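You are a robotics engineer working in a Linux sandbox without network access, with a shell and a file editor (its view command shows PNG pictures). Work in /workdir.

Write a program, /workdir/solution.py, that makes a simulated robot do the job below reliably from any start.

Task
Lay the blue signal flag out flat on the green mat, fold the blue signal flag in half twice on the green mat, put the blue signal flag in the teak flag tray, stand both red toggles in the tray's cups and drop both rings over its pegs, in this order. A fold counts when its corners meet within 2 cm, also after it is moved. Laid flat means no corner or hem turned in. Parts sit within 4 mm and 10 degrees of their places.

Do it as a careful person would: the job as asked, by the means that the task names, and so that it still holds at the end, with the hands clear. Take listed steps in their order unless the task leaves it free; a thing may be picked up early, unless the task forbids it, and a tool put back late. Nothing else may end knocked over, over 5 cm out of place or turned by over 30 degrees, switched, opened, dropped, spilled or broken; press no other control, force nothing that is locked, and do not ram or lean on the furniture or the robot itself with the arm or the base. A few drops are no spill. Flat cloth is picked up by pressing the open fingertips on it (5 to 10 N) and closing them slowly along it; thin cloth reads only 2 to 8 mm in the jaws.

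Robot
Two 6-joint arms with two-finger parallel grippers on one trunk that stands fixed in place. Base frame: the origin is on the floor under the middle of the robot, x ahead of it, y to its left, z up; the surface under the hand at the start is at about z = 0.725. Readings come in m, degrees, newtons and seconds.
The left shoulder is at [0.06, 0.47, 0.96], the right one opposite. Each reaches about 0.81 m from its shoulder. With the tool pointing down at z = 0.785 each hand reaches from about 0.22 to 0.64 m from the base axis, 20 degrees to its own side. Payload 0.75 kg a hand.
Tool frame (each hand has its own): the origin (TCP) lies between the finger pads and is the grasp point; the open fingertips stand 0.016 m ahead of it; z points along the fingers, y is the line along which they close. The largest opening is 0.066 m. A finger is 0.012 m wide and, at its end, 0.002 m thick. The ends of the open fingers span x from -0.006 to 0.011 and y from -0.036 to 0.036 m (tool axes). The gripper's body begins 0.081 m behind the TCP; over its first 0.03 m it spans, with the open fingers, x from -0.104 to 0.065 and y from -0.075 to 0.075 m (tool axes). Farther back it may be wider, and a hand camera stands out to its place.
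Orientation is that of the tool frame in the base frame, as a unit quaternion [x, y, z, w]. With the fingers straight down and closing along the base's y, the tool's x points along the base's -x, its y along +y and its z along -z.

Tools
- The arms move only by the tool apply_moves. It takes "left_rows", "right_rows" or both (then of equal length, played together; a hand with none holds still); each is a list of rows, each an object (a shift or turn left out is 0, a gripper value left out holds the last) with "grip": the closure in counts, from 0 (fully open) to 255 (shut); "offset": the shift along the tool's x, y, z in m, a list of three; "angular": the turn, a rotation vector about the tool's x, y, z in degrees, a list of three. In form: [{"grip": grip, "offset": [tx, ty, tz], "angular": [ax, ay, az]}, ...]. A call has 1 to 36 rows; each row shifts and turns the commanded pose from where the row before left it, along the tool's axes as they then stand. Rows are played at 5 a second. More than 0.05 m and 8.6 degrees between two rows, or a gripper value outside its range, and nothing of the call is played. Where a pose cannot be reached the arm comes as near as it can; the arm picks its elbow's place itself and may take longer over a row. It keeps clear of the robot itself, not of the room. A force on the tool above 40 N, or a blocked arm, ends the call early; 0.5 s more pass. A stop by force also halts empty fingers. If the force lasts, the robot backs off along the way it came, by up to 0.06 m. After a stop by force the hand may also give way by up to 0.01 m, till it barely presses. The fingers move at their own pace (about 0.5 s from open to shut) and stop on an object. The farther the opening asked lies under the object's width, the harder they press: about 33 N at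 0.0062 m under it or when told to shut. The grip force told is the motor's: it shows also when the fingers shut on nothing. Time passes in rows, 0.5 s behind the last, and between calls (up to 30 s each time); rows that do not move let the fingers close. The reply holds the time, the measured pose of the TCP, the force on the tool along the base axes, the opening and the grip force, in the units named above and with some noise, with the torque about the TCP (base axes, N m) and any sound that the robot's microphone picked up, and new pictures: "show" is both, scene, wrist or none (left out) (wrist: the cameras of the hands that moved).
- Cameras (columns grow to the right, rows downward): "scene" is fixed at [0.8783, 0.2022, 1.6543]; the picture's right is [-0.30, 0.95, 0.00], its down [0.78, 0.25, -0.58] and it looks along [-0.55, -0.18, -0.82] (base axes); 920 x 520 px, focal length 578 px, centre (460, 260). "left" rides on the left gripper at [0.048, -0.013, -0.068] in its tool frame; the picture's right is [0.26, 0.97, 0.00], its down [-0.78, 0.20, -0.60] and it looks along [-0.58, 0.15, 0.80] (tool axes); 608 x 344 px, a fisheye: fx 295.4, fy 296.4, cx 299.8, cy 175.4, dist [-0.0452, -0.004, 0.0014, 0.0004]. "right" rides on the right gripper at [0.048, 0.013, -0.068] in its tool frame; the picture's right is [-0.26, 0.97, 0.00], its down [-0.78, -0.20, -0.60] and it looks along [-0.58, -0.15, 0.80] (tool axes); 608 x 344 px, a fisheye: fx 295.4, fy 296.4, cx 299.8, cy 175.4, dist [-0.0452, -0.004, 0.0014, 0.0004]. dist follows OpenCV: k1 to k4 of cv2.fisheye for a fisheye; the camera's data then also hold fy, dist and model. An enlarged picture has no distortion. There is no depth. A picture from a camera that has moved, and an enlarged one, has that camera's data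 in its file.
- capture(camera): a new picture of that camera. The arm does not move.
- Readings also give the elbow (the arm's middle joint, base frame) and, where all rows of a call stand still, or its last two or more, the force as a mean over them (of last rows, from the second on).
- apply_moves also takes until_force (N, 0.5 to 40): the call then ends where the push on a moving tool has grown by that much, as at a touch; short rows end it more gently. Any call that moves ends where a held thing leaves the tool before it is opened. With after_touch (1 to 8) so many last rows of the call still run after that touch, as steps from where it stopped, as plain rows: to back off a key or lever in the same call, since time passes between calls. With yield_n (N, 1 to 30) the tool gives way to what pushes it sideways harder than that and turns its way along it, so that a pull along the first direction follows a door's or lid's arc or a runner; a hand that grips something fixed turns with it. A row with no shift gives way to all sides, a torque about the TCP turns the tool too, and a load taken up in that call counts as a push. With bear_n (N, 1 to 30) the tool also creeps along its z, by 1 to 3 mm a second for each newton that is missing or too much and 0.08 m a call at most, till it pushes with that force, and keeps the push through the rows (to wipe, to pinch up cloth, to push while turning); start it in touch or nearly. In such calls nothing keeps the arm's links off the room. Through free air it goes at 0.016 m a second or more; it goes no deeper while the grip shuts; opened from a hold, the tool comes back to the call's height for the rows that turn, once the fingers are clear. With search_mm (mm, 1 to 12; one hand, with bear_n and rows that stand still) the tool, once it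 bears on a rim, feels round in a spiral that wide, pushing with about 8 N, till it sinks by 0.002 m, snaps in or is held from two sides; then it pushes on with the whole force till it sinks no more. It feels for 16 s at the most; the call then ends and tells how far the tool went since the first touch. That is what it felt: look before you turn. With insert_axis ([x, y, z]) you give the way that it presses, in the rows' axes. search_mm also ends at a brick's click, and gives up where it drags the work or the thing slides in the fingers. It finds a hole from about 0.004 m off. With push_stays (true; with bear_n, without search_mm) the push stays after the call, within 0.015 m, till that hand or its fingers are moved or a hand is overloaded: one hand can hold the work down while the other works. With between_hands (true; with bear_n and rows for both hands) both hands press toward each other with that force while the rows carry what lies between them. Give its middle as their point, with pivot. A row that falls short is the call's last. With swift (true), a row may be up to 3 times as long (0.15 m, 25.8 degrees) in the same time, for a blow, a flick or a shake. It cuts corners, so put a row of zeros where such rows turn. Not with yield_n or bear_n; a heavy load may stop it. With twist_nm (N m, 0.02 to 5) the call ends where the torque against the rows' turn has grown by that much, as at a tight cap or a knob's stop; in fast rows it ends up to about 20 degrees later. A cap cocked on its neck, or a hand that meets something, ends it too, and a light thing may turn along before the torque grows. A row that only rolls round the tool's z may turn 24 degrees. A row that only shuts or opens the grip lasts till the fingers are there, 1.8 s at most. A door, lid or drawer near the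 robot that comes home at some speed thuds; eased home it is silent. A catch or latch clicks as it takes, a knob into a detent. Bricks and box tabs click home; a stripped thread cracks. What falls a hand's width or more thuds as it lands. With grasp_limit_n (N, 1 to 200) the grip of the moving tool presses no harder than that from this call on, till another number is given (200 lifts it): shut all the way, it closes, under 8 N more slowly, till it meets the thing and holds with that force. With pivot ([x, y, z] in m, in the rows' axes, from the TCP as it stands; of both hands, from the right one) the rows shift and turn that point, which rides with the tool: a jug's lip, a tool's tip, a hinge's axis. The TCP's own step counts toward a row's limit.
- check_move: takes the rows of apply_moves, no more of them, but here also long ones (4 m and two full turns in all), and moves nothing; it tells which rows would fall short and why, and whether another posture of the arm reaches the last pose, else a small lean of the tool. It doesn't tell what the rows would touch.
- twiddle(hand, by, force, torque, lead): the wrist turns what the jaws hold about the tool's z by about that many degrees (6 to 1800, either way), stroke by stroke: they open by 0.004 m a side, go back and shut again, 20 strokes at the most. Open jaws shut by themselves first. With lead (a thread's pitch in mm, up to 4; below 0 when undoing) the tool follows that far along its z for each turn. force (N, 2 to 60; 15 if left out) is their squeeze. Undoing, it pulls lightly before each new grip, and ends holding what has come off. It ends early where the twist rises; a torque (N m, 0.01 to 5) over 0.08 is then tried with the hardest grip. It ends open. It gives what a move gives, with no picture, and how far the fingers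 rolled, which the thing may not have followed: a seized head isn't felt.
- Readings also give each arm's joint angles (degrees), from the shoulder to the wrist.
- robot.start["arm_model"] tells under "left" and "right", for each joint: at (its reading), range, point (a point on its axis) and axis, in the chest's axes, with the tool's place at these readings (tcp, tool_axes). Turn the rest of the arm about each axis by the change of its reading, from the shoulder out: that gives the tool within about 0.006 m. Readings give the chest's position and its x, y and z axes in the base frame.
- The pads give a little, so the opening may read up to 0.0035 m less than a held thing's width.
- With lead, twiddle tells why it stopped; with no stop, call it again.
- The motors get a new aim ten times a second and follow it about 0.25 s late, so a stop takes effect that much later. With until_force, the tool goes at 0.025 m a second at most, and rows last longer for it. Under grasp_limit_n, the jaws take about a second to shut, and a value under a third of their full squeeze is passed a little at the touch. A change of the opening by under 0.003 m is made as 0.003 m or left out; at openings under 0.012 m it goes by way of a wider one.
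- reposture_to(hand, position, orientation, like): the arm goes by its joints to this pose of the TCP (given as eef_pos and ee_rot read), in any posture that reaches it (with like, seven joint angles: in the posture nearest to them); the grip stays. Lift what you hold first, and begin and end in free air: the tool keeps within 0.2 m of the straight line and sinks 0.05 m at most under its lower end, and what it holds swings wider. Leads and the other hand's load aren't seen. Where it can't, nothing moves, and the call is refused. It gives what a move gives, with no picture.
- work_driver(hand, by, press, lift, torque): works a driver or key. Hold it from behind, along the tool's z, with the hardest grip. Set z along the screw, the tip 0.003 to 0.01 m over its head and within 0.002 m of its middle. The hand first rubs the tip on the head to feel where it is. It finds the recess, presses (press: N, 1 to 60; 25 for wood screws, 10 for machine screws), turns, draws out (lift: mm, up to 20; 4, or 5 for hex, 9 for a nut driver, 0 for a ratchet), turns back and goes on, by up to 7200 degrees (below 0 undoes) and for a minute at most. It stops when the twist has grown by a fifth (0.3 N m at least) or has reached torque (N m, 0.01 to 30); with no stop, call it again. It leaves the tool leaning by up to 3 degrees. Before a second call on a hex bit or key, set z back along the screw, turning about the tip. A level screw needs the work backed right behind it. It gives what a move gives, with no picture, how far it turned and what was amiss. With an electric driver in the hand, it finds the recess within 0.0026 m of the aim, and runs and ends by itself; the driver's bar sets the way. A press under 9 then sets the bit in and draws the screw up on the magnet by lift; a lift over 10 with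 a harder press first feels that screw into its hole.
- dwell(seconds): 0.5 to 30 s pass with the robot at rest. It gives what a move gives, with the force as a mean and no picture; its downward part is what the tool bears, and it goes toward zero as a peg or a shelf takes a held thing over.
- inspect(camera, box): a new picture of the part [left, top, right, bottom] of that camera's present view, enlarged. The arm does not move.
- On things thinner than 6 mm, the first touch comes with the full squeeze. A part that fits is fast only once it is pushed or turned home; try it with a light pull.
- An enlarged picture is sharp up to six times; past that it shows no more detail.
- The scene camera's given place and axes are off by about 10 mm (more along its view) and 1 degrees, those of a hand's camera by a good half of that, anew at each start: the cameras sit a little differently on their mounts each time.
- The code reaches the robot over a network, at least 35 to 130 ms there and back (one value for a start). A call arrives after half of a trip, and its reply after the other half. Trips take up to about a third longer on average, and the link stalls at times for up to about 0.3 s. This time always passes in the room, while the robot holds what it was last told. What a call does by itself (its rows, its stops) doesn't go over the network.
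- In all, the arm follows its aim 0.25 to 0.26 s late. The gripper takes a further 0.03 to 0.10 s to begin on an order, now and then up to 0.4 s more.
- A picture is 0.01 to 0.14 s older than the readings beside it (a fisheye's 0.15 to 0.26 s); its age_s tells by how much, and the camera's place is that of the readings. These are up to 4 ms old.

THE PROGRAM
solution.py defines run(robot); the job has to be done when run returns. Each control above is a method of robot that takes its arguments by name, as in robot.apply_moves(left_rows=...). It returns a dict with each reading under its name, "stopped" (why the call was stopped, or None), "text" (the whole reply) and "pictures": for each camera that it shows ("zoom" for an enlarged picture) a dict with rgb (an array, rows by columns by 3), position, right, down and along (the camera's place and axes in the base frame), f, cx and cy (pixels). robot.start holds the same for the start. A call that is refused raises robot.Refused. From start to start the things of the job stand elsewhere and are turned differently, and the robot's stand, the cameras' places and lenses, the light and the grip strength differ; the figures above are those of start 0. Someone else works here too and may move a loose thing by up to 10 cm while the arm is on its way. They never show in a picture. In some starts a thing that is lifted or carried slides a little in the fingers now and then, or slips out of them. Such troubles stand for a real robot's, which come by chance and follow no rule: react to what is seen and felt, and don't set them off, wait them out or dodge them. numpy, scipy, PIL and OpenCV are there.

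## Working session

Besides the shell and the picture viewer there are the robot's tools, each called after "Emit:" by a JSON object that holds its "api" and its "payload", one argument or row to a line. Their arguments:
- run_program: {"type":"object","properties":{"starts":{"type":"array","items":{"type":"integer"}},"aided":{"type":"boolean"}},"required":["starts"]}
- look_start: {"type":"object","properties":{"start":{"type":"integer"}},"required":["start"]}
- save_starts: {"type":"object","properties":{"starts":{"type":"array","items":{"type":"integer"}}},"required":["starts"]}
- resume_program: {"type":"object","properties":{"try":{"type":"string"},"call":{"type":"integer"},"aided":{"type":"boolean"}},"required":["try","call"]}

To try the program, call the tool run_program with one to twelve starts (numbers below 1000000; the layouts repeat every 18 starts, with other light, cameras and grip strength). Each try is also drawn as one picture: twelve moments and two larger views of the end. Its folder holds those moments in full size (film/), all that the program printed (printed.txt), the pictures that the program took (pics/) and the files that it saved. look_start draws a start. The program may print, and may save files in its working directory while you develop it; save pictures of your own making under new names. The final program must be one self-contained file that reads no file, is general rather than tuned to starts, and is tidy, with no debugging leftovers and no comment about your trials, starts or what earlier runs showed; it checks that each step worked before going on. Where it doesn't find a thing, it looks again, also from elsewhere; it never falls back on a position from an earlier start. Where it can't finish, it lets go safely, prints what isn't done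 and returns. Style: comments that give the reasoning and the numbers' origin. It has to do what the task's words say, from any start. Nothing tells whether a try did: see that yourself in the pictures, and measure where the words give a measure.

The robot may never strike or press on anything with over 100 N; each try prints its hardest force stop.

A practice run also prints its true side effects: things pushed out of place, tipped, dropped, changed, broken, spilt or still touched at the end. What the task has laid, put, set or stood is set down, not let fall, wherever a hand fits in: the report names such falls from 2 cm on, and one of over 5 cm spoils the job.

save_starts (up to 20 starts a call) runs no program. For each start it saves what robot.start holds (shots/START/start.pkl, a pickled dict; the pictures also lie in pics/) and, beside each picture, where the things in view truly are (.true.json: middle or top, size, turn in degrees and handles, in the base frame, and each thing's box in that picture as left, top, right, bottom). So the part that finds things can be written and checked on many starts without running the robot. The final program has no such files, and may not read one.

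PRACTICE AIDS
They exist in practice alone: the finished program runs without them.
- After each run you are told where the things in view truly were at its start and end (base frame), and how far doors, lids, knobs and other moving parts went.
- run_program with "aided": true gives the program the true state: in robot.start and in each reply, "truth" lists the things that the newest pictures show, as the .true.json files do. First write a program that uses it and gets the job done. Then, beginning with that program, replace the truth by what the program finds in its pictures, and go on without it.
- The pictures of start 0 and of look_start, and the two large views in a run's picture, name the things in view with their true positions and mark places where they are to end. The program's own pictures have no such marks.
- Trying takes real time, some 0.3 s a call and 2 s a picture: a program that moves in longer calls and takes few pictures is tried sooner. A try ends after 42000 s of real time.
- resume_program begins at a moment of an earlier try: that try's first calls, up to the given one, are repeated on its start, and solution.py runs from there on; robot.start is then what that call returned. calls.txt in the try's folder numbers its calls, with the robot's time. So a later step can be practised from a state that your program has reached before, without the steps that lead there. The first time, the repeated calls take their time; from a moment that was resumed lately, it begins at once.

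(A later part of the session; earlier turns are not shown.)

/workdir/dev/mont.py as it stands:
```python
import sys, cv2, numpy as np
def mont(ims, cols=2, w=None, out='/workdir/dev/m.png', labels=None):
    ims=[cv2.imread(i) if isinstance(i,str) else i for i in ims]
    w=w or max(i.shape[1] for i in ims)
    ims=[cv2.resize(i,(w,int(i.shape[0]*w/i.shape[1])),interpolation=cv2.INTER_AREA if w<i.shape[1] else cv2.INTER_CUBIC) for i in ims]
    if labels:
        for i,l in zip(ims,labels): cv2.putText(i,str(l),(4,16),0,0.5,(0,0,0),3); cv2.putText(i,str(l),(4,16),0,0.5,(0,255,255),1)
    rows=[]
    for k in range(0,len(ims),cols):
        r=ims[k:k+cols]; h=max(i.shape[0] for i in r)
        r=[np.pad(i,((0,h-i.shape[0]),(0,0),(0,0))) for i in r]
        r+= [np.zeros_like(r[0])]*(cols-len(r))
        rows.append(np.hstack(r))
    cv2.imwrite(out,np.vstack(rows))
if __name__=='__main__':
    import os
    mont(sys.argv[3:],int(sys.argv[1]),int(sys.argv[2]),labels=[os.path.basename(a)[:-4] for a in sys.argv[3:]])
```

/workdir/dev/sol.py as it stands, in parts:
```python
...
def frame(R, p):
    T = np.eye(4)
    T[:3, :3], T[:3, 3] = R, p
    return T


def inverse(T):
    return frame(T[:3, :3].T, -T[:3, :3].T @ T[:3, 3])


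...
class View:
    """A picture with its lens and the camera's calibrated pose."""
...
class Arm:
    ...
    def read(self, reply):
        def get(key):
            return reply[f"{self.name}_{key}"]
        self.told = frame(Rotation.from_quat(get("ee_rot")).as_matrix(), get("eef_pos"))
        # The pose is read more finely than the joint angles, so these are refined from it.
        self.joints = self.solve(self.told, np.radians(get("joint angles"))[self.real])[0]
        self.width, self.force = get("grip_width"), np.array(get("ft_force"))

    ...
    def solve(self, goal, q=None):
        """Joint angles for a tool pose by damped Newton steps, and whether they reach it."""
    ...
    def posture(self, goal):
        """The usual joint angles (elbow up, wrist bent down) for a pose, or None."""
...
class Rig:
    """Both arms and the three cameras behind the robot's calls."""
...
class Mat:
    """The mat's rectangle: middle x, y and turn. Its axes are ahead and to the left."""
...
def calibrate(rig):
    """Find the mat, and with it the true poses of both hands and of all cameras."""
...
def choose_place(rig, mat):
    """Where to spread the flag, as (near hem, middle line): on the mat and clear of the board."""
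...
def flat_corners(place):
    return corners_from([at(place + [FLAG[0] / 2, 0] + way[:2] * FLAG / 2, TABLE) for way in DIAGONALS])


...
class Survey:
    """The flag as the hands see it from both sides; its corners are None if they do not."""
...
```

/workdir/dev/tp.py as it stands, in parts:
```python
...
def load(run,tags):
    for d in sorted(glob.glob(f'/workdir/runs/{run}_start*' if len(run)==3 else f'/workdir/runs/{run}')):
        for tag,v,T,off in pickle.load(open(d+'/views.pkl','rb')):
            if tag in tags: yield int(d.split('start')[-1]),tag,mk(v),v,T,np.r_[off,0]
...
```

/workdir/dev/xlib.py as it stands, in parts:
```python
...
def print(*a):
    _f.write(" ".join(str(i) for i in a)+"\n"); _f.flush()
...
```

View /workdir/dev/m.png

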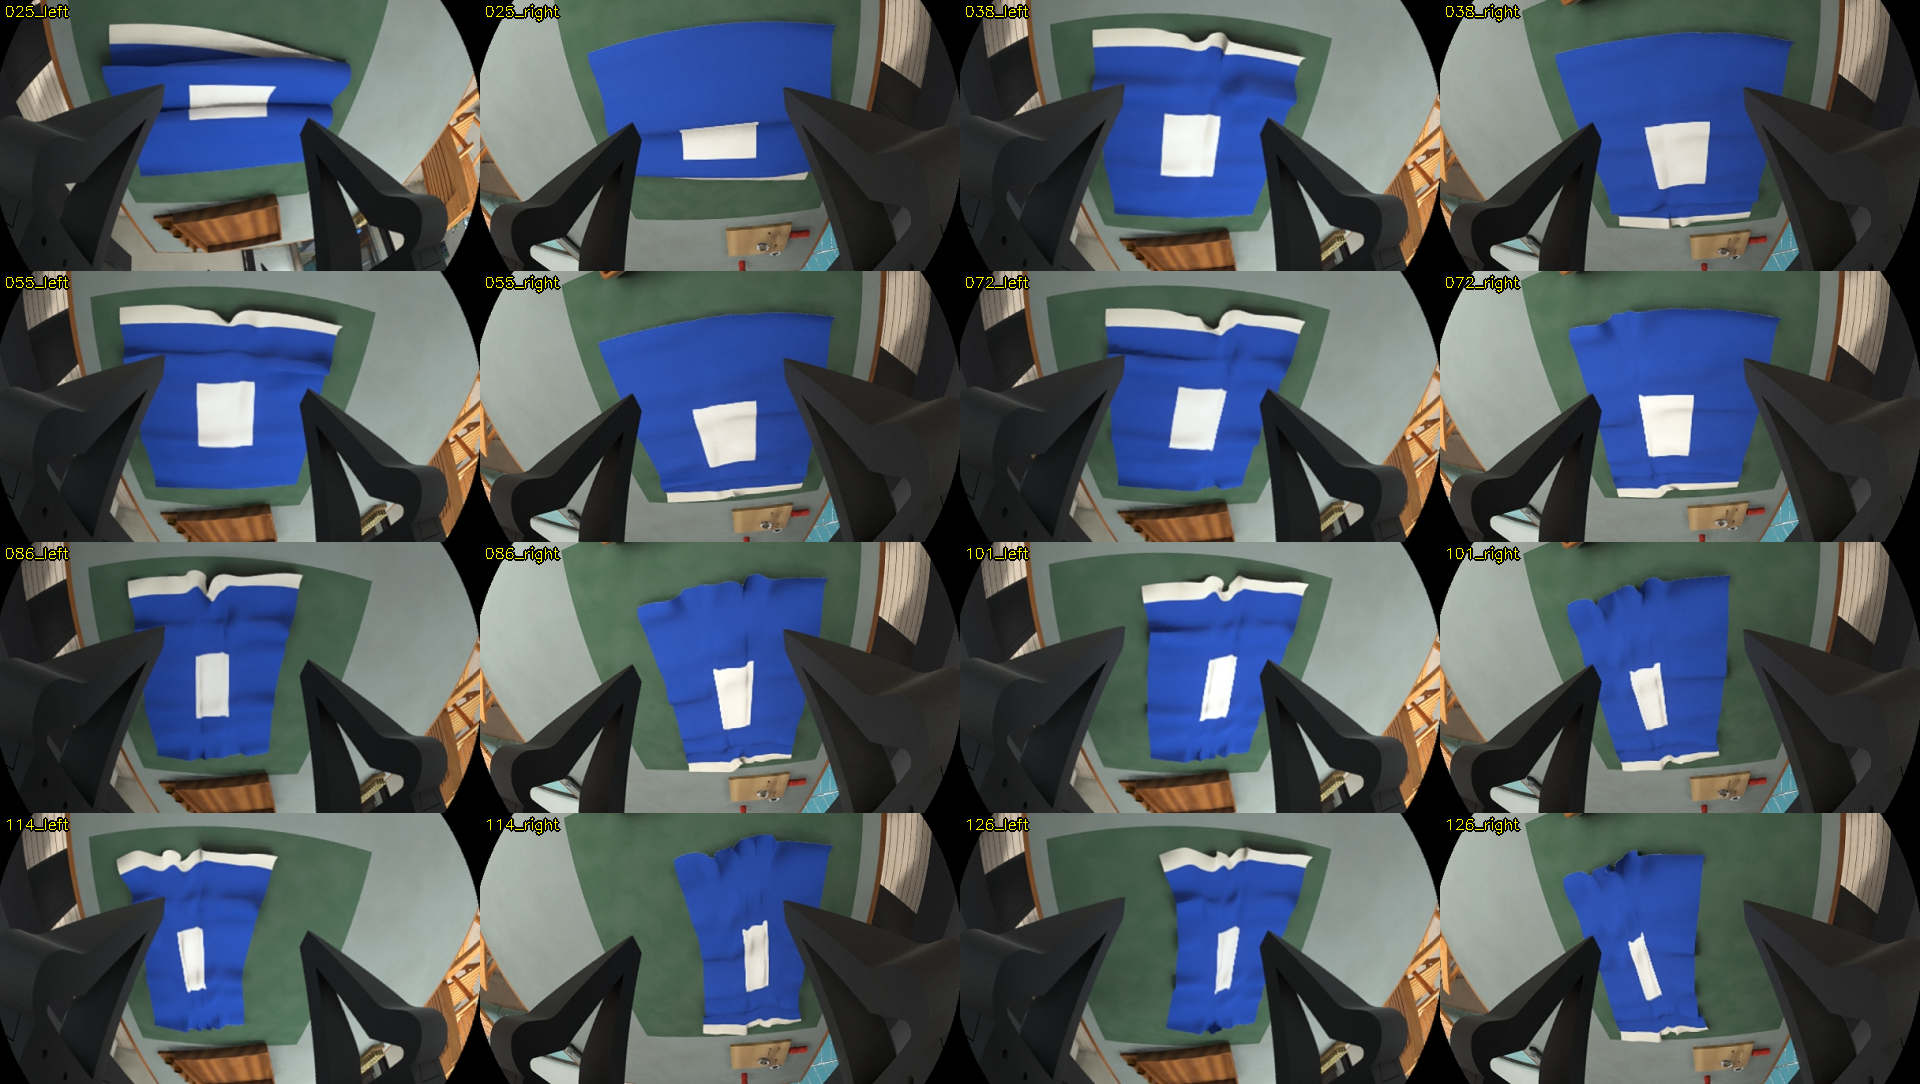

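View /workdir/runs/062_start267/film.png

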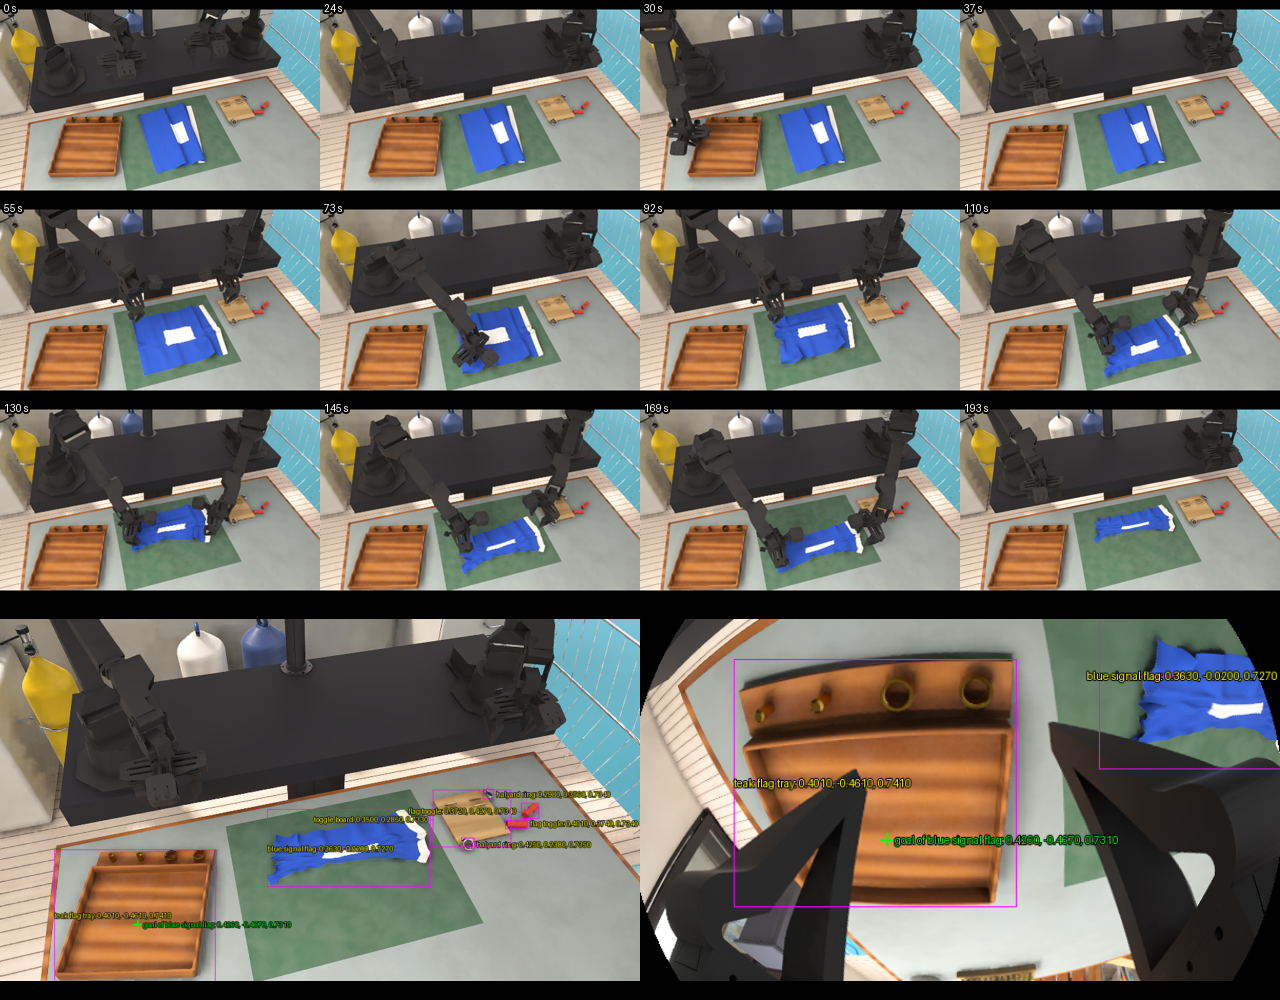

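```bash
cd /workdir; cat src/30_calib.py; cat dev/dry9.py | head -80; ls runs/062_start267/pics | grep png | tr '\n' ' '
```

```text
# ---------------------------------------------------------------- calibration on the mat

# The corner of each open fingertip that is nearest to the hand camera, in tool axes.
TIP_CORNERS = np.array([[0.0085, -0.0334, TIP], [0.0085, 0.0334, TIP]])


class Mat:
    """The mat's rectangle: middle x, y and turn. Its axes are ahead and to the left."""

    def __init__(self, x, y, yaw):
        self.place = np.array([x, y, yaw], float)

    @property
    def pose(self):
        return frame(turn(UP * self.place[2]), at(self.place, TABLE))

    @property
    def corners(self):
        signs = np.array([[-1, -1], [1, -1], [1, 1], [-1, 1]])
        return apply(self.pose, np.c_[signs * MAT / 2, np.zeros(4)])

    def covers(self, points, margin=0.0):
        return np.all(np.abs(apply(inverse(self.pose), points)[..., :2]) < MAT / 2 - margin, axis=-1)


def find_mat(view):
    """The mat as the smallest rectangle round its green, or None."""
    plan = Plan(view, (0.5, 0.0), np.array([0.35, 0.6]), TABLE, 0.003)
    rgb = smooth(plan.rgb)
    parts = blobs(closed(opened(is_green(rgb), 1) | is_blue(rgb), 3))
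    if not parts:
        return None
    green = plan.points[parts[0] & is_green(rgb)][:, :2].astype(np.float32)
    if len(green) < 1000:
        return None
    middle, size, angle = cv2.minAreaRect(green)
    if np.abs(np.sort(size) - MAT).max() > 0.06:
        return None
    return Mat(*middle, np.radians(wrapped(angle + (90 if size[0] > size[1] else 0), 180)))


class MatEdges:
    """The points of one picture where green borders on the grey table."""

    def __init__(self, view):
        self.view = view
        rgb = smooth(view.rgb)
        p, n = edges(rgb[..., 0] + rgb[..., 2], 5)
        inside, outside = sample(rgb, p - 3.5 * n) + 1, sample(rgb, p + 3.5 * n) + 1
        # The table is 1.44 times as bright as the mat in green, and a further 1.23 and
        # 1.19 times in red and blue, whatever the camera's colour cast.
        gain = outside / inside
        gain[:, ::2] /= gain[:, 1:2]
        keep = np.all(np.abs(gain - [1.24, 1.46, 1.19]) < [0.11, 0.22, 0.08], axis=1)
        self.p, self.n, self.table = p[keep][::3], n[keep][::3], outside[keep][::3]
        self.rays = view.own_rays(self.p)
        self.side = np.full(len(self.p), -1)

    def angles(self, corners):
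        """The angle by which each point's ray misses each side of the mat."""
        a = apply(inverse(self.view.pose), corners)
        return self.rays @ unit(np.cross(a, np.roll(a, -1, 0))).T

    def match(self, corners, tolerance):
        """Give each point the side of the mat that it runs along, if it is near enough."""
        here, out, along = (self.view.on_level(self.p + d, TABLE)
                            for d in (0, self.n, self.n[:, ::-1] * [-1, 1]))
        sides = np.roll(corners, -1, 0) - corners
        reach = (here @ sides.T - np.sum(corners * sides, 1)) / np.sum(sides ** 2, 1)
        fits = ((np.abs(unit(along - here) @ unit(sides).T) > 0.93) & (np.abs(reach - 0.5) < 0.6)
                & ((out - here) @ np.cross(sides, UP).T > 0))
        miss = np.where(fits, np.abs(self.angles(corners)), np.inf)
        self.side = np.where(miss.min(1, initial=np.inf) < tolerance, miss.argmin(1), -1)

    def misses(self, corners):
        used = self.side >= 0
        return self.angles(corners)[used, self.side[used]] * 300       # in pixels of a hand camera


def fit_line(points):
    """A line through 2-D points as (normal, offset)."""
    middle = points.mean(0)
    normal = np.linalg.svd(points - middle, full_matrices=False)[2][1]
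    return normal, normal @ middle


def find_fingertips(views):
    """Pixels of the two fingertip corners, or None.

    Over pictures from several poses only the fingers stay black throughout.
    """
    value = smooth(np.max([v.rgb for v in views], axis=0).max(2), 0.8)
    dark, light = np.percentile(value, 15), np.percentile(value[:100, 200:400], 10)
    black = value < (dark + light) / 2
    rim, normal = edges(value, 8)
    rim = rim[sample(value, rim - 3 * normal) < (dark + light) / 2]
    tips = []
    # The fingers reach in from both sides; their corners are the extremes up and inward.
    for inward, columns in ((1, slice(120, 300)), (-1, slice(300, 490))):
        window = np.zeros_like(black)
        window[:, columns] = opened(black, 1)[:, columns]
        fingers = blobs(window, 2000)
        if not fingers:
            return None
        p = np.argwhere(fingers[0])[:, ::-1]
        way = unit([0.6 * inward, -1])
        corner = p[np.argmax(p @ way)]
        off = rim - corner
        near = np.abs(np.linalg.norm(off, axis=1) - 9) < 5
        flank = off @ [way[1], -way[0]] > 0
        if min(np.sum(near & flank), np.sum(near & ~flank)) < 5:
            return None
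        normals, offsets = zip(fit_line(rim[near & flank]), fit_line(rim[near & ~flank]))
        tips.append(np.linalg.solve(normals, offsets))
    return np.array(tips)


def adjust(rig, mat, seen, fingertips):
    """Fit the mat's place, the joint offsets and the camera mounts to all that was seen."""
    # Each unknown with how far it is expected to be off (m and radians); the
    # figures for joints and mounts follow the robot's data sheet.
    hand_mount = [0.012] * 3 + [0.006] * 3
    unknowns = [(mat, "place", [1.0] * 3), (rig.scene, "mount", [0.02] * 3 + [0.012] * 3)]
    for arm in rig.arms:
        unknowns += [(arm, "offsets", [0.015] * 3 + [0.04] * 3), (arm, "mount", hand_mount)]
    spread = np.concatenate([s for _, _, s in unknowns])
    guess = np.r_[mat.place, np.zeros(len(spread) - 3)]

    def misses(x):
        rest = x * spread + guess
        for owner, name, s in unknowns:
            setattr(owner, name, rest[:len(s)])
            rest = rest[len(s):]
        corners, out = mat.corners, [x]
        for e in seen:
            e.view.place()
            # Play in the joints moves a whole picture, so its points count as a few only.
            out.append(e.misses(corners) * 0.5)
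        for view, tool, pixels in fingertips:
            camera = inverse(tool) @ view.told @ nudge(view.owner.mount)
            ahead = unit(apply(inverse(camera), TIP_CORNERS))
            out.append(np.tile((ahead - view.own_rays(pixels)).ravel() * 300, 4))
        return np.concatenate(out)

    x = (np.concatenate([getattr(o, n) for o, n, _ in unknowns]) - guess) / spread
    for tolerance in (0.16, 0.06, 0.02, 0.008):
        misses(x)
        for e in seen:
            e.match(mat.corners, tolerance)
        x = least_squares(misses, x, loss="soft_l1", x_scale="jac", max_nfev=12).x
    misses(x)


# Poses from which the left hand looks at the mat (the right one mirrors them):
# x, y from the mat's middle line, z, yaw, lean, roll. They differ in every joint,
# so that each joint's offset shows, and they span the places where the hand works.
CALIBRATION_POSES = [
    (0.32, 0.17, 1.00, -10, -15, 0),
    (0.29, 0.16, 0.85, 20, -5, -15),
    (0.30, 0.20, 0.84, -40, 20, 5),
    (0.42, 0.18, 0.85, -125, 0, 0),
    (0.42, 0.21, 0.96, -95, -10, -10),
    (0.45, 0.36, 0.90, -115, 5, 15),
    (0.30, 0.38, 0.85, -65, 10, -10),
]


def calibrate(rig):
    """Find the mat, and with it the true poses of both hands and of all cameras."""
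    scene = View(rig.robot.start["pictures"]["scene"], rig.scene)
    mat = find_mat(scene)
    if mat is None:
        # The hands may hide it.
        retire(rig, rig.arms)
        scene = rig.look(rig.scene)
        mat = find_mat(scene)
    if mat is None:
        raise Trouble("the mat is not to be found")
    seen, fingertips = [MatEdges(scene)], []
    for x, y, z, yaw, lean, roll in CALIBRATION_POSES:
        # Where the mat lies on the other arm's side, a hand does not follow it all the way.
        poses = {arm: frame(attitude(arm.side * yaw, lean, arm.side * roll),
                            [x, arm.side * (y + max(arm.side * mat.place[1], -0.03)), z]) for arm in rig.arms}
        reply = rig.move(poses, 0.23, rest=2, show="wrist")
        seen += [MatEdges(View(reply["pictures"][arm.name], arm, arm.joints)) for arm in rig.arms]
    for arm in rig.arms:
        views = [e.view for e in seen if e.view.owner is arm]
        pixels = find_fingertips(views)
        if pixels is not None:
            fingertips.append((views[-1], arm.told, pixels))
    adjust(rig, mat, seen, fingertips)
    for camera in [rig.scene] + rig.arms:
        table = np.vstack([e.table[e.side >= 0] for e in seen if e.view.owner is camera])
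        dbg('log', 'edge points', camera.name, len(table), 'fingertips', len(fingertips))
        if len(table) < 20:
            raise Trouble(f"the {camera.name} camera does not see the mat's edges")
        camera.balance = np.median(table[:, 1:2] / table, axis=0)
    return mat
import sys,os; st=int(sys.argv[1]); d=f'/tmp/fake_start{st}'; os.makedirs(d,exist_ok=True); os.chdir(d); sys.path[:0]=['/workdir','/workdir/dev']
import solution as S, numpy as np, pickle
from fake import Fake
f=Fake(st%18); f.S=S; f.arms={h:S.Arm(h,f.start) for h in('left','right')}
for a in f.arms.values(): a.felt=0
f.start['stopped']=f.r['stopped']=None
S.STIFFNESS=S.STIFFNESS*1e4; S.STICTION=S.STICTION*1e-3; S.bear=lambda *a:None
mx,my=[t for t in f.start['truth'] if t['name']=='green mat'][0]['top'][:2]
S.calibrate=lambda rig:S.Mat(mx,my,0); S.calibrated=lambda *a:None
class B:
    def bulge(s,p,o,a=0): return 0.003
seq=iter([[0,.13,0,.18],[.03,.01,.02,.01],[0.005,.01,.06,.01],[0,.01,0,.04],[0,.04,0,.01],None])
class Sv:
    def __init__(s,rig,mat,exp):
        S.view_sides(rig,exp); sh=next(seq); s.flat=sh is None; s.short=np.array(sh or [0,0,0,0.]); s.borders={a:B() for a in rig.arms}
        P=np.array([c.point for c in S.flat_corners(S.choose_place(rig,mat))])
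        if s.short[1]>0.1: P=np.array([[-.133,.122,0],[-.142,-.132,0],[.158,-.124,0],[.162,.071,0]])+[mx,my,.725]
        else: P[3,0]-=s.short[0]; P[2,0]-=s.short[2]; P[3,1]-=s.short[3]; P[0,1]-=s.short[1]
        s.corners=S.corners_from(P); s.width=0.25 if s.short[1]>0.1 else 0.37
S.Survey=Sv
class K:
    def __init__(s,r): s.tray=S.Tray([0.4,my-0.42,0.2])
    def find(s): return s.tray
    def make_room(s,*a): pass
    def put_back(s): pass
S.TrayKeeper=K; S.PartMover.stow=lambda *a:None
S.Corner.seen=lambda s,*a,**k:s
class Bu:
    def __init__(s,v,m):
        s.points=np.array([[m[0]+a,m[1]+b,0.737] for a in np.arange(-.07,.07,.005) for b in np.arange(-.07,.075,.005)])
        s.middle=S.at(m,.725); s.corner=s.middle+[0.07,0.075,0]; s.out=S.heading(45)
S.Bundle=Bu
n=[0]
def lc(v,near,out):
    n[0]+=1; d=[.02,.012,.004,.012,.004,.004,.004,.004][n[0]-1]; t=np.cross(S.UP,S.heading(62)); return [near+t*d],[near-t*d]
S.loose_corners=lc
S.Arm.width=property(lambda s:0.0022,lambda s,v:None); offs=iter([0,.008,0.003,0.0]+[0]*20); S.middle_line=lambda *a:next(offs); S.clamp=lambda *a:None
S.squeezing=S.shape=S.pinched=S.pairs=lambda *a:None
gaps=[]
play=S.Rig.play
def pl(s,c,*a,**k):
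    for i in range(len(next(iter(c.values())))):
        P={x:(x.chain(c[x][i])[0] if x in c else x.pose) for x in s.arms}
        g=(min(S.platform_gap(T) for T in P.values()),S.hand_gap(*P.values()),min(S.apply(T,S.BODY_POINTS)[:,2].min() for T in P.values())-.725)
        if g[0]<0.008 or g[1]<0.015 or g[2]<0.015: S.log('   CLOSE',S.mm(g),[S.mm(S.tips_of(T)) for T in P.values()],sys._getframe(3).f_code.co_name,sys._getframe(2).f_code.co_name)
    return play(s,c,*a,**k)
S.Rig.play=pl
S.run(f); print(st,mx,my,f.r['t']); print(''.join(l for l in open('log.txt') if not l.startswith(('Q ','P ','S ','PINCH','     stroke','   V','   aim','   tips','   grip','   folded','   bundle'))))
000_left.png 000_right.png 000_scene.png 001_left.png 001_right.png 002_left.png 002_right.png 003_left.png 003_right.png 005_left.png 005_right.png 006_left.png 006_right.png 008_left.png 008_right.png 009_left.png 009_right.png 012_scene.png 013_scene.png 014_right.png 021_scene.png 022_right.png 024_scene.png 025_left.png 025_right.png 038_left.png 038_right.png 055_left.png 055_right.png 069_left.png 069_right.png 084_left.png 084_right.png 100_left.png 100_right.png 116_left.png 116_right.png 129_left.png 129_right.png 143_left.png 143_right.png 
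```

Emit:
{"api": "save_starts", "payload": {
  "starts": [264,265,266,267,268,269,270,271,272,273,274,275]
}}

```text
shots/264: start.pkl, pics/000_scene.true.json, pics/000_right.true.json, pics/000_left.true.json
shots/265: start.pkl, pics/000_scene.true.json, pics/000_right.true.json, pics/000_left.true.json
shots/266: start.pkl, pics/000_scene.true.json, pics/000_right.true.json, pics/000_left.true.json
shots/267: start.pkl, pics/000_scene.true.json, pics/000_right.true.json, pics/000_left.true.json
shots/268: start.pkl, pics/000_scene.true.json, pics/000_right.true.json, pics/000_left.true.json
shots/269: start.pkl, pics/000_scene.true.json, pics/000_right.true.json, pics/000_left.true.json
shots/270: start.pkl, pics/000_scene.true.json, pics/000_right.true.json, pics/000_left.true.json
shots/271: start.pkl, pics/000_scene.true.json, pics/000_right.true.json, pics/000_left.true.json
shots/272: start.pkl, pics/000_scene.true.json, pics/000_right.true.json, pics/000_left.true.json
shots/273: start.pkl, pics/000_scene.true.json, pics/000_right.true.json, pics/000_left.true.json
shots/274: start.pkl, pics/000_scene.true.json, pics/000_right.true.json, pics/000_left.true.json
shots/275: start.pkl, pics/000_scene.true.json, pics/000_right.true.json, pics/000_left.true.json
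```

```bash
cd /workdir; cat > dev/rp.py <<'EOF'
"""offline replay of an unaided run's pictures: R=Replay(run,start); R.view(name)"""
import sys,os,glob,json,pickle
exec(open('/workdir/dev/sol.py').read())
np.set_printoptions(suppress=True,linewidth=200,precision=4)
def mm(x): return (np.asarray(x)*1000).round().astype(int).tolist()
class Replay:
    def __init__(s,run,st):
        s.dir=f'/workdir/runs/{run}_start{st}/pics'; s.start=pickle.load(open(f'/workdir/shots/{st}/start.pkl','rb'))
        s.rig=rig=Rig(s); s.names=sorted(os.path.basename(f)[:-4] for f in glob.glob(s.dir+'/*.png'))
        s.mounts={a:inverse(a.told)@View(s.start['pictures'][a.name],a,a.joints).told for a in rig.arms}
        path=f'/workdir/dev/cal/{st}.pkl'
        if os.path.exists(path):
            d=pickle.load(open(path,'rb')); rig.scene.mount=d['scene']
            for c,b in zip([rig.scene]+rig.arms,d['bal']): c.balance=b
            for a in rig.arms: a.offsets,a.mount=d['arms'][a.name][:2]
            s.mat=Mat(*d['mat']); return
        L=[n for n in s.names if n.endswith('left')][1:8]; it=iter(L)
        def move(poses,*a,**k):
            n=next(it)[:3]; return {'pictures':{a.name:s.picture(f'{n}_{a.name}',a) for a in rig.arms}}
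        rig.move=move; s.mat=mat=calibrate(rig)
        pickle.dump(dict(bal=[c.balance for c in [rig.scene]+rig.arms],mat=mat.place,scene=rig.scene.mount,arms={a.name:(a.offsets,a.mount,a.command,a.grip) for a in rig.arms}),open(path,'wb'))
    def picture(s,name,arm=None):
        p=json.load(open(f'{s.dir}/{name}.json')); p['rgb']=cv2.imread(f'{s.dir}/{name}.png')[...,::-1]
        if arm is not None and 'zoom' not in name:
            u,_,v=np.linalg.svd(np.array([p[k] for k in ('right','down','along')]).T)
            arm.told=frame(u@v,p['position'])@inverse(s.mounts[arm]); q=arm.posture(arm.told)
            arm.joints=q if q is not None else arm.solve(arm.told)[0]
        return p
    def view(s,name,owner=None):
        rig=s.rig; owner=owner or {'left':rig.left,'right':rig.right,'scene':rig.scene}[name[4:]]
        p=s.picture(name,None if owner is rig.scene else owner); return View(p,owner,getattr(owner,'joints',None))
    def surveys(s):
        return [n[:3] for n in s.names if n.endswith('left') and n[:3]+'_right' in s.names][8:]
EOF
cat > /tmp/sv.py <<'EOF'
exec(open('/workdir/dev/rp.py').read())
run=sys.argv[1]
for st in map(int,sys.argv[2:]):
    R=Replay(run,st); rig,mat=R.rig,R.mat
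    sc=[n for n in R.names if n.endswith('scene')]
    rig.look=lambda c,box=None:R.view(sc[1]); place=choose_place(rig,mat)
    print(st,'mat',mm(mat.place),'place',mm(place),'offs',[np.degrees(a.offsets).round(1) for a in rig.arms])
    exp=flat_corners(place)
    for n in R.surveys():
        view_sides=lambda rig,c:{a:R.view(f'{n}_{a.name}') for a in rig.arms}
        s=Survey(rig,mat,exp)
        if s.corners is None: print('  ',n,None); continue
        print('  ',n,'flat',s.flat,'short',mm(s.short),'width',mm(s.width),'corners',mm([c.point[:2]-e.point[:2] for c,e in zip(s.corners,exp)]))
        if s.flat: break
EOF
time python3 /tmp/sv.py 062 264 265 266 267 268 269 270 271 272 273 274 275
```

```text
264 mat [412, 108, 9] place [267, 79] offs [array([ 0.4,  0.7, -0.8, -2. ,  2.5, -4.4]), array([ 0.6, -0. , -0.2,  0.3, -0.7,  1.3])]
   025 flat False short [8, 128, 2, 181] width 252 corners [[5, -25], [-4, 102], [-4, 110], [0, -71]]
   043 flat True short [-1, 16, 2, 14] width 372 corners [[4, -6], [-2, 10], [-1, 2], [5, -5]]
265 mat [414, -46, 3] place [269, -30] offs [array([-1.3,  0.1, -0.1,  3.4,  0.8, -0.5]), array([ 0.1,  0.4, -0.2, -0.8,  0. , -1.1])]
   025 flat False short [9, 128, 1, 182] width 252 corners [[6, -71], [-4, 57], [-3, 66], [0, -116]]
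   038 flat True short [-1, 15, 1, 16] width 371 corners [[2, -6], [4, 8], [6, 6], [2, -2]]
266 mat [464, -93, 8] place [319, -64] offs [array([ 0.3,  0.2,  0.1, -1.7,  1. ,  1.9]), array([ 1.1,  0.2,  0. , -2.3, -0.9,  0.5])]
   025 flat False short [7, 127, 2, 182] width 254 corners [[5, -84], [-4, 43], [-4, 52], [1, -130]]
   038 flat False short [28, 22, 5, 28] width 369 corners [[20, -6], [0, 16], [-3, 5], [-2, -23]]
   055 flat False short [20, 29, 5, 44] width 354 corners [[0, -10], [1, 19], [-2, 27], [-14, -17]]
   072 flat False short [52, 40, 41, 30] width 359 corners [[43, -16], [15, 25], [-24, 20], [-3, -10]]
   086 flat False short [91, 28, 70, 37] width 370 corners [[16, -16], [10, 12], [-59, 37], [-69, 0]]
   101 flat False short [93, 38, 101, 24] width 371 corners [[85, -30], [83, 8], [-16, 21], [-3, -3]]
   114 flat False short [103, 38, 112, 43] width 361 corners [[-2, -27], [5, 11], [-105, 24], [-99, -19]]
   126 flat False short [111, 44, 123, 28] width 369 corners [[110, -23], [115, 21], [-6, 25], [5, -3]]
   139 flat False short [124, 35, 127, 35] width 369 corners [[7, -18], [1, 17], [-124, 19], [-110, -16]]
267 mat [419, -51, -6] place [274, -30] offs [array([-0.2, -0.1, -0.1,  2.4, -2.2, -2.5]), array([ 0.4,  0.1,  0. , -2.7, -0.3,  0.4])]
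   025 flat False short [9, 127, 1, 183] width 253 corners [[7, -73], [-4, 54], [-3, 59], [0, -123]]
   038 flat False short [21, 35, 24, 37] width 360 corners [[15, -16], [12, 19], [-10, 12], [1, -25]]
   055 flat False short [32, 50, 24, 54] width 351 corners [[26, -20], [15, 30], [-7, 9], [-1, -45]]
   069 flat False short [48, 40, 61, 75] width 357 corners [[1, -14], [9, 26], [-50, 12], [-46, -63]]
   084 flat False short [80, 60, 113, 25] width 368 corners [[75, -19], [123, 44], [10, 16], [1, -8]]
   100 flat False short [75, 29, 130, 68] width 382 corners [[4, -11], [18, 18], [-111, -4], [-74, -74]]
   116 flat False short [107, 54, 135, 50] width 364 corners [[87, -21], [124, 35], [-10, 15], [-14, -35]]
   129 flat False short [113, 57, 148, 46] width 377 corners [[10, -22], [12, 35], [-140, -9], [-100, -57]]
   143 flat False short [126, 60, 165, 33] width 376 corners [[122, -38], [153, 23], [-13, -7], [3, -40]]
268 mat [420, 108, 12] place [275, 79] offs [array([-0.9,  0.2, -0.2,  0.6,  0.5, -0.7]), array([-1.5, -0.2, -0.1,  5.2, -2. , -0.7])]
   025 flat False short [8, 130, 2, 182] width 250 corners [[5, -27], [-1, 103], [-1, 111], [0, -70]]
   038 flat True short [0, 7, 0, 20] width 376 corners [[3, -1], [3, 6], [5, 6], [-3, -7]]
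269 mat [414, -46, -6] place [269, -30] offs [array([-0.9, -0.4,  0.2,  3.3,  0.2, -1.2]), array([-1.7, -0.1,  0.1,  3.5,  1.3, -2.7])]
   025 flat False short [7, 129, 1, 182] width 253 corners [[6, -69], [-5, 60], [-4, 63], [1, -119]]
   042 flat True short [0, 8, 1, 14] width 375 corners [[5, -1], [5, 7], [6, 3], [2, -2]]
270 mat [420, 7, 10] place [275, -22] offs [array([ 0.3,  0.3, -0.3, -1.3, -0.6, -2. ]), array([ 1.5,  0.6, -0.3, -3.3, -2.9, -2.6])]
   026 flat False short [9, 128, 1, 181] width 252 corners [[4, -27], [-3, 101], [-2, 111], [-2, -70]]
   039 flat True short [2, 10, 0, 12] width 374 corners [[1, -3], [6, 7], [7, 8], [-1, 2]]
271 mat [461, -43, 7] place [316, -30] offs [array([ 0.5,  0.4, -0.5, -1.6,  2.1,  3.7]), array([ 1.2,  0.3, -0.2, -2.4,  0.4, -2.1])]
   025 flat False short [8, 128, 1, 182] width 252 corners [[5, -68], [-3, 60], [-2, 69], [0, -113]]
   040 flat True short [0, 13, 2, 14] width 374 corners [[4, -3], [0, 10], [-1, 2], [3, -6]]
272 mat [417, 56, 8] place [272, 30] offs [array([-1.6, -0.2,  0.4,  3.1,  0.1, -1.6]), array([-0.8, -0.2, -0.1,  2.8, -0.3, -3.7])]
   025 flat False short [9, 129, 1, 182] width 251 corners [[6, -30], [-3, 99], [-2, 108], [0, -74]]
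   038 flat True short [3, 15, -1, 10] width 374 corners [[2, -5], [3, 7], [5, 4], [-5, -1]]
273 mat [405, -45, 8] place [260, -30] offs [array([-0.7,  0.3, -0.1,  1.6,  3.4, -1.8]), array([ 0.8, -0.3,  0.8, -1.6,  0.9, -1.1])]
   025 flat False short [9, 130, 1, 183] width 250 corners [[4, -71], [-3, 59], [-2, 67], [-2, -116]]
   038 flat True short [0, 7, -1, 19] width 375 corners [[1, -2], [5, 5], [7, 8], [0, -4]]
274 mat [423, -47, 0] place [278, -30] offs [array([-0.9,  0.2, -0.3,  2.2, -1.6, -2.4]), array([ 0.1, -0.1,  0.2, -0.4, -2.4,  1.4])]
   025 flat False short [9, 128, 0, 182] width 251 corners [[7, -71], [-5, 57], [-3, 64], [1, -118]]
   041 flat True short [1, 13, 0, 25] width 368 corners [[0, -7], [2, 6], [4, 8], [-8, -9]]
275 mat [419, -47, 0] place [274, -30] offs [array([ 1. ,  0.8, -1.1, -2.5, -0.4, -0.9]), array([ 0.4,  0.4, -0.4, -1.5, -0.9, -0.2])]
   025 flat False short [9, 129, 0, 182] width 252 corners [[6, -71], [-5, 58], [-3, 64], [0, -117]]
   041 flat True short [1, 11, 0, 16] width 370 corners [[1, -6], [5, 5], [6, 7], [1, -5]]
real	1m4.562s
user	1m30.633s
sys	0m0.532s
```

```bash
cd /workdir; ls runs | grep -E "start[0-9]+_" | head; for r in 055 056 057 058 059 060 061; do for d in runs/${r}_start*; do [ -f $d/log.txt ] && echo "$(basename $d): $(grep ' short \[' $d/log.txt | head -8 | sed 's/ *short//; s/, /,/g; s/width/w/; s/True/T/; s/False/F/' | tail -n +2 | tr '\n' '|')"; done; done 2>/dev/null | cut -c1-230
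```

```text
055_start235: 
056_start236: 
057_start235:  [1,13,2,11] [12,5] T w 372|
057_start236:  [0,7,-2,15] [6,7] T w 375| [171,126,214,197] [124,208] T w 257| [282,18,221,37] [17,14] F w 358| [287,27,220,32] [23,15] F w 358| [287,26,219,33] [22,13] F w 359| [287,25,221,33] [21,14] F w 358| [287,25,220,33] [23
057_start237:  [0,9,1,12] [9,4] T w 374|
057_start239:  [0,16,1,18] [15,9] T w 369|
057_start241:  [3,14,-1,31] [13,27] T w 371| [10,12,-2,6] [11,3] T w 377|
057_start243:  [1,17,-3,16] [17,11] T w 369|
057_start244:  [1,15,0,15] [16,9] T w 369|
057_start245:  [-1,16,1,6] [16,1] T w 378|
057_start246:  [1,13,0,16] [12,7] T w 370|
057_start248:  [2,8,1,14] [10,9] T w 373|
057_start249:  [0,12,3,13] [11,5] T w 375|
057_start251:  [0,8,1,16] [9,10] T w 373|
058_start252:  [6,12,3,25] [12,17] T w 371|
058_start253:  [2,14,1,10] [15,5] T w 372|
058_start254:  [3,24,-2,8] [24,4] T w 372|
058_start255:  [0,10,2,17] [11,10] T w 371|
058_start256:  [3,13,1,18] [14,10] T w 371|
058_start257:  [-3,9,2,19] [10,11] T w 371|
058_start258:  [1,17,-2,6] [16,2] T w 377|
058_start259:  [1,7,1,13] [7,6] T w 376|
058_start260:  [2,14,1,16] [14,10] T w 370|
058_start261:  [0,10,-4,31] [9,23] T w 370|
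058_start262:  [0,14,-2,13] [13,5] T w 372|
058_start263:  [2,18,-4,6] [16,1] T w 377|
059_start258: 
060_start252:  [5,14,1,28] [14,19] T w 371|
060_start253:  [0,19,0,19] [19,12] T w 366|
060_start254:  [-2,7,2,19] [8,11] T w 377|
060_start255:  [-1,8,-1,17] [8,9] T w 374|
060_start256:  [-1,11,1,20] [12,12] T w 371|
060_start257:  [1,14,2,17] [15,10] T w 370|
060_start258:  [0,12,0,15] [11,7] T w 372|
060_start259:  [0,12,0,15] [11,8] T w 371|
060_start260:  [-1,14,2,19] [14,11] T w 369|
060_start261:  [7,4,-2,2] [5,2] T w 379|
060_start262:  [1,17,-1,21] [17,16] T w 364|
060_start263:  [27,66,26,79] [64,79] T w 357| [20,93,27,73] [91,59] T w 337| [72,88,38,49] [86,33] F w 363| [43,122,95,125] [122,108] F w 276| [196,123,68,18] [129,18] T w 365| [195,109,118,17] [113,16] F w 366| [195,112,107,17] [
061_start252:  [5,11,2,22] [11,11] T w 372|
061_start253:  [2,16,2,9] [17,3] T w 371|
061_start254:  [1,13,0,11] [12,5] T w 373|
061_start255:  [1,18,2,19] [18,10] T w 372|
061_start256:  [1,9,2,16] [9,9] T w 372|
061_start257:  [-2,19,2,12] [19,6] T w 369|
061_start258:  [1,15,-1,11] [15,4] T w 372|
061_start259:  [2,16,0,14] [16,7] T w 371|
061_start260:  [1,15,2,13] [14,8] T w 370|
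061_start261:  [4,15,-2,17] [14,10] T w 373|
061_start262:  [-1,11,4,13] [11,6] T w 373|
061_start263:  [4,8,1,24] [8,19] T w 380|
```

```bash
cd /workdir; head -60 runs/060_start263/log.txt | cut -c1-220; echo; head -24 runs/061_start263/log.txt | cut -c1-220; for s in 264 265 266 267 268; do echo $s; sed -n '18,48p' runs/062_start$s/calls.txt | awk '{printf "%s ", $2} END {print ""}'; done
```

```text
   V tray t4 [416, -316] 8.2 err [-5, 1] 0.2
   A wall     t8 r [ 444.2 -431.2   11.2] w5.7 F [-1.2 -1.   2.1] 
   A slid     t10 r [ 448.3 -494.7   13.1] w5.7 F [-1.1  0.9 -6.3] 
   V tray t14 [420, -375] 8.0 err [-6, 1] 0.0
   V outer [0, 0] [-3, 4] [-3, 0] [-2, 2]
   V exact [-19, 6] [-2, 4] [-2, -2] [12, 28]
   short [9, 128, 2, 181] [122, 152] False width 253
S flat=False t19 C [[281,188,0],[272,-66,11],[572,-58,0],[576,137,2]] d03 299 d12 300 MAX 381 open 0.63 top 0.755 
   aim l[-1.  -8.3  1.6] r[-2.3  6.5  3. ]
   aim l[ 0.9 -1.1  1.3] r[-0.9  0.8  3.1]
   V outer [2, 3] [-3, 3] [-3, 0] [5, -2]
   V exact None [-1, 1] [-1, -1] None
   short [27, 66, 26, 79] [64, 79] True width 357
S flat=False t33 C [[285,179,0],[289,-133,11],[565,-129,0],[561,171,12]] d03 276 d12 276 MAX 416 open 0.77 top 0.762 
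   aim r[ 8.2 -0.9  0.1] l[-8.8  0.8  0.1]
   aim r[-1.  -0.4 -0.2] l[-1.1  1.2  0. ]
   V outer [-3, -2] [-3, 5] [-3, 0] [8, -4]
   V exact None [-1, 3] [-1, -1] [0, 9]
   short [20, 93, 27, 73] [91, 59] True width 337
S flat=False t54 C [[280,167,10],[289,-125,12],[564,-131,0],[555,178,16]] d03 275 d12 275 MAX 412 open 0.74 top 0.748 
   aim l[-0.1 -7.3  1.3] r[1.4 3.  3.3]
   aim l[-1.8  1.3  1.6] r[-2.  -0.8  3.4]
   V outer [-2, -1] [-3, 5] [0, -1] [6, -4]
   V exact None [-1, 2] [-1, -2] [-5, 12]
   short [72, 88, 38, 49] [86, 33] False width 363
S flat=False t67 C [[319,187,9],[289,-107,13],[548,-139,0],[545,192,20]] d03 226 d12 261 MAX 398 open 0.69 top 0.747 
   aim r[ 8.6 -3.8 -0.3] l[-9.4  0.9 -0.3]
   aim r[-0.2 -1.4 -0.2] l[-0.1  0.3 -0.3]
   V outer [-2, -1] [53, -1] [-3, 0] [14, 0]
   V exact None None None [14, 17]
   short [43, 122, 95, 125] [122, 108] False width 276
S flat=False t89 C [[300,175,7],[295,-76,14],[558,-69,0],[547,184,30]] d03 248 d12 263 MAX 362 open 0.57 top 0.758 
   aim l[ 1.2 -5.8  1.5] r[3.1 3.7 3.2]
   aim l[-1.4 -0.2  1.5] r[-0.6  0.2  3.5]
   V outer [-3, -5] [-3, 5] [0, 2] [-41, 48]
   V exact [-17, -6] None [0, 3] None
   short [196, 123, 68, 18] [129, 18] True width 365
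S flat=False t103 C [[360,170,12],[265,-77,13],[478,-165,2],[503,149,30]] d03 146 d12 231 MAX 355 open 0.5 top 0.755 
   STOP 110.1 stopped in row 2 (left hand): the arm was blocked (hand on the other a
   STOP 111.2 stopped in row 3 (left hand): the arm was blocked (hand on the other a
   aim r[  2.2  -8.8 -15.1] l[-9.6  3.4 -6.3]
   aim r[-1.3 -1.6 -8.3] l[-1.8  0.  -6.7]
   V outer [-3, -5] [40, -17] [-1, 2] [-41, 50]
   V exact [-23, -6] None [0, 2] None
   short [195, 109, 118, 17] [113, 16] False width 366
S flat=False t129 C [[359,172,11],[265,-80,12],[478,-165,3],[504,148,30]] d03 148 d12 230 MAX 357 open 0.51 top 0.755 
   STOP 134.4 stopped in row 1 (left hand): the arm was blocked (hand on the other a
   aim r[ 18.1 -24.1  62.9] l[-4.   5.7 37.3]
   aim r[-2.5 -3.9 73.8] l[ 2.4  2.3 37.1]
   V outer [-3, -5] [30, -12] [-1, 2] [-41, 50]
   V exact None None [0, 2] None
   short [195, 112, 107, 17] [112, 17] True width 366
S flat=False t154 C [[359,172,11],[265,-80,12],[478,-165,3],[504,148,30]] d03 148 d12 230 MAX 357 open 0.51 top 0.755 
   STOP 164.1 stopped in row 2 (left hand): the arm was blocked (arm near the other 
   aim r[ -0.8 -10.1 -18.3] l[-13.4   3.1  -8.7]
   aim r[ 0.1  1.  -7.4] l[ 0.2  0.4 -8.5]
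   V outer [-2, -4] [22, -7] [-1, 3] [-40, 47]
   V exact None None [-5, 23] None
   short [192, 109, 97, 23] [109, 44] False width 360
S flat=False t182 C [[357,174,9],[264,-83,12],[479,-164,3],[507,146,30]] d03 154 d12 230 MAX 359 open 0.52 top 0.755 

GATHER [0.035]
   V tray t4 [416, -315] 8.3 err [-5, 1] 0.3
   A wall     t8 r [ 444.8 -430.9   11.1] w5.7 F [-1.1 -2.2  2.8] 
   A slid     t10 r [ 448.6 -494.9   12.7] w5.7 F [-1.   1.  -6.2] 
   V tray t14 [420, -376] 8.3 err [-6, 1] 0.3
   V outer [0, 0] [-3, 5] [-2, 1] [-2, 2]
   V exact [-19, 6] [-2, 4] [-1, -1] [12, 28]
   short [9, 129, 1, 181] [122, 154] False width 252
S flat=False t19 C [[281,188,0],[272,-66,11],[572,-58,0],[576,137,2]] d03 299 d12 300 MAX 381 open 0.63 top 0.755 
   aim l[-6.5 -8.3  1.4] r[-2.3  7.9  3. ]
   aim l[-1.   0.5  1.5] r[-1.1  1.1  2.8]
   V outer [0, 1] [-4, 4] [0, -1] [6, -3]
   V exact [-1, 1] [-3, 3] [-1, -1] [20, 3]
   short [4, 8, 1, 24] [8, 19] True width 380
S flat=True t33 C [[279,221,0],[278,-151,12],[576,-153,0],[574,202,12]] d03 296 d12 298 MAX 478 open 0.98 top 0.748 
   aim l[-0.  -1.2 -0.2] r[ 0.9 -1.9  1.2]
     stroke l 0.10 z-0.2 F14 w43.9 | r 0.05 z1.2 F16 w43.7 | 
     stroke l -0.14 z-0.3 F17 w33.3 | r 0.13 z1.2 F16 w33.0 | 
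     stroke l -0.14 z-0.3 F15 w26.3 | r -0.03 z1.0 F18 w26.0 | 
     stroke l -0.14 z-0.3 F16 w19.2 | r -0.11 z1.1 F18 w19.2 | 
     stroke l 0.09 z-0.3 F16 w12.5 | r -0.03 z1.1 F18 w12.5 | 
     stroke l 0.10 z-0.3 F17 w3.9 | r 0.13 z1.0 F16 w1.8 | 
PINCH l w3.9 d [128, 116] r w1.8 d [125, 117]
   grip l w1.8 19.8 r w1.8 19.6
264
37.5 38.8 38.9 42.6 44.0 44.8 45.7 46.6 47.4 48.2 49.4 50.6 51.9 53.1 55.5 56.5 57.5 59.0 61.0 63.0 63.8 64.6 65.4 66.2 67.4 68.7 69.5 70.9 71.9 73.1 74.3 
265
37.0 38.1 38.2 42.2 43.6 44.4 45.2 46.0 46.9 48.1 50.3 51.3 52.3 53.8 55.8 57.5 58.4 59.2 60.0 60.9 62.1 63.0 64.4 65.6 66.8 68.1 69.8 70.9 75.2 76.8 78.3 
266
36.3 37.8 37.8 41.7 43.1 44.0 44.9 45.6 46.6 47.8 50.4 51.4 52.4 54.0 56.0 58.5 61.0 61.7 62.5 63.3 64.0 65.2 66.2 67.2 68.1 69.5 72.5 76.9 78.6 79.6 80.6 
267
35.9 37.2 37.3 41.2 42.6 43.5 44.3 45.1 46.1 47.4 49.8 50.8 51.9 53.3 55.4 57.9 60.4 61.2 62.2 63.0 63.8 65.2 66.0 67.1 68.1 69.5 73.0 77.4 79.3 80.2 81.0 
268
36.5 37.6 37.6 41.3 42.7 43.5 44.4 45.2 46.2 47.4 49.9 51.0 52.0 53.4 55.5 57.2 58.0 59.0 59.8 60.7 61.9 63.1 64.1 65.5 66.5 68.0 69.2 70.4 71.8 76.0 77.6 
```

```bash
cd /workdir; d=runs/062_start267/pics; e=runs/062_start265/pics; python3 dev/mont.py 3 608 $d/038_left.png $d/038_right.png runs/062_start266/pics/038_left.png $e/038_left.png $e/038_right.png $d/055_left.png $d/055_right.png $d/069_left.png $d/069_right.png; ls runs/060_start263/*.jpg | head -12; ls runs/062_start267/film
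```

```text
runs/060_start263/s01_trayr.jpg
runs/060_start263/s02_trayr.jpg
runs/060_start263/s03_sidesl.jpg
runs/060_start263/s04_sidesr.jpg
runs/060_start263/s05_sidesl.jpg
runs/060_start263/s06_sidesr.jpg
runs/060_start263/s07_sidesl.jpg
runs/060_start263/s08_sidesr.jpg
runs/060_start263/s09_sidesl.jpg
runs/060_start263/s10_sidesr.jpg
runs/060_start263/s11_sidesl.jpg
runs/060_start263/s12_sidesr.jpg
00_0s.png
01_24s.png
02_30s.png
03_37s.png
04_55s.png
05_73s.png
06_92s.png
07_110s.png
08_130s.png
09_145s.png
10_169s.png
11_193s.png
```

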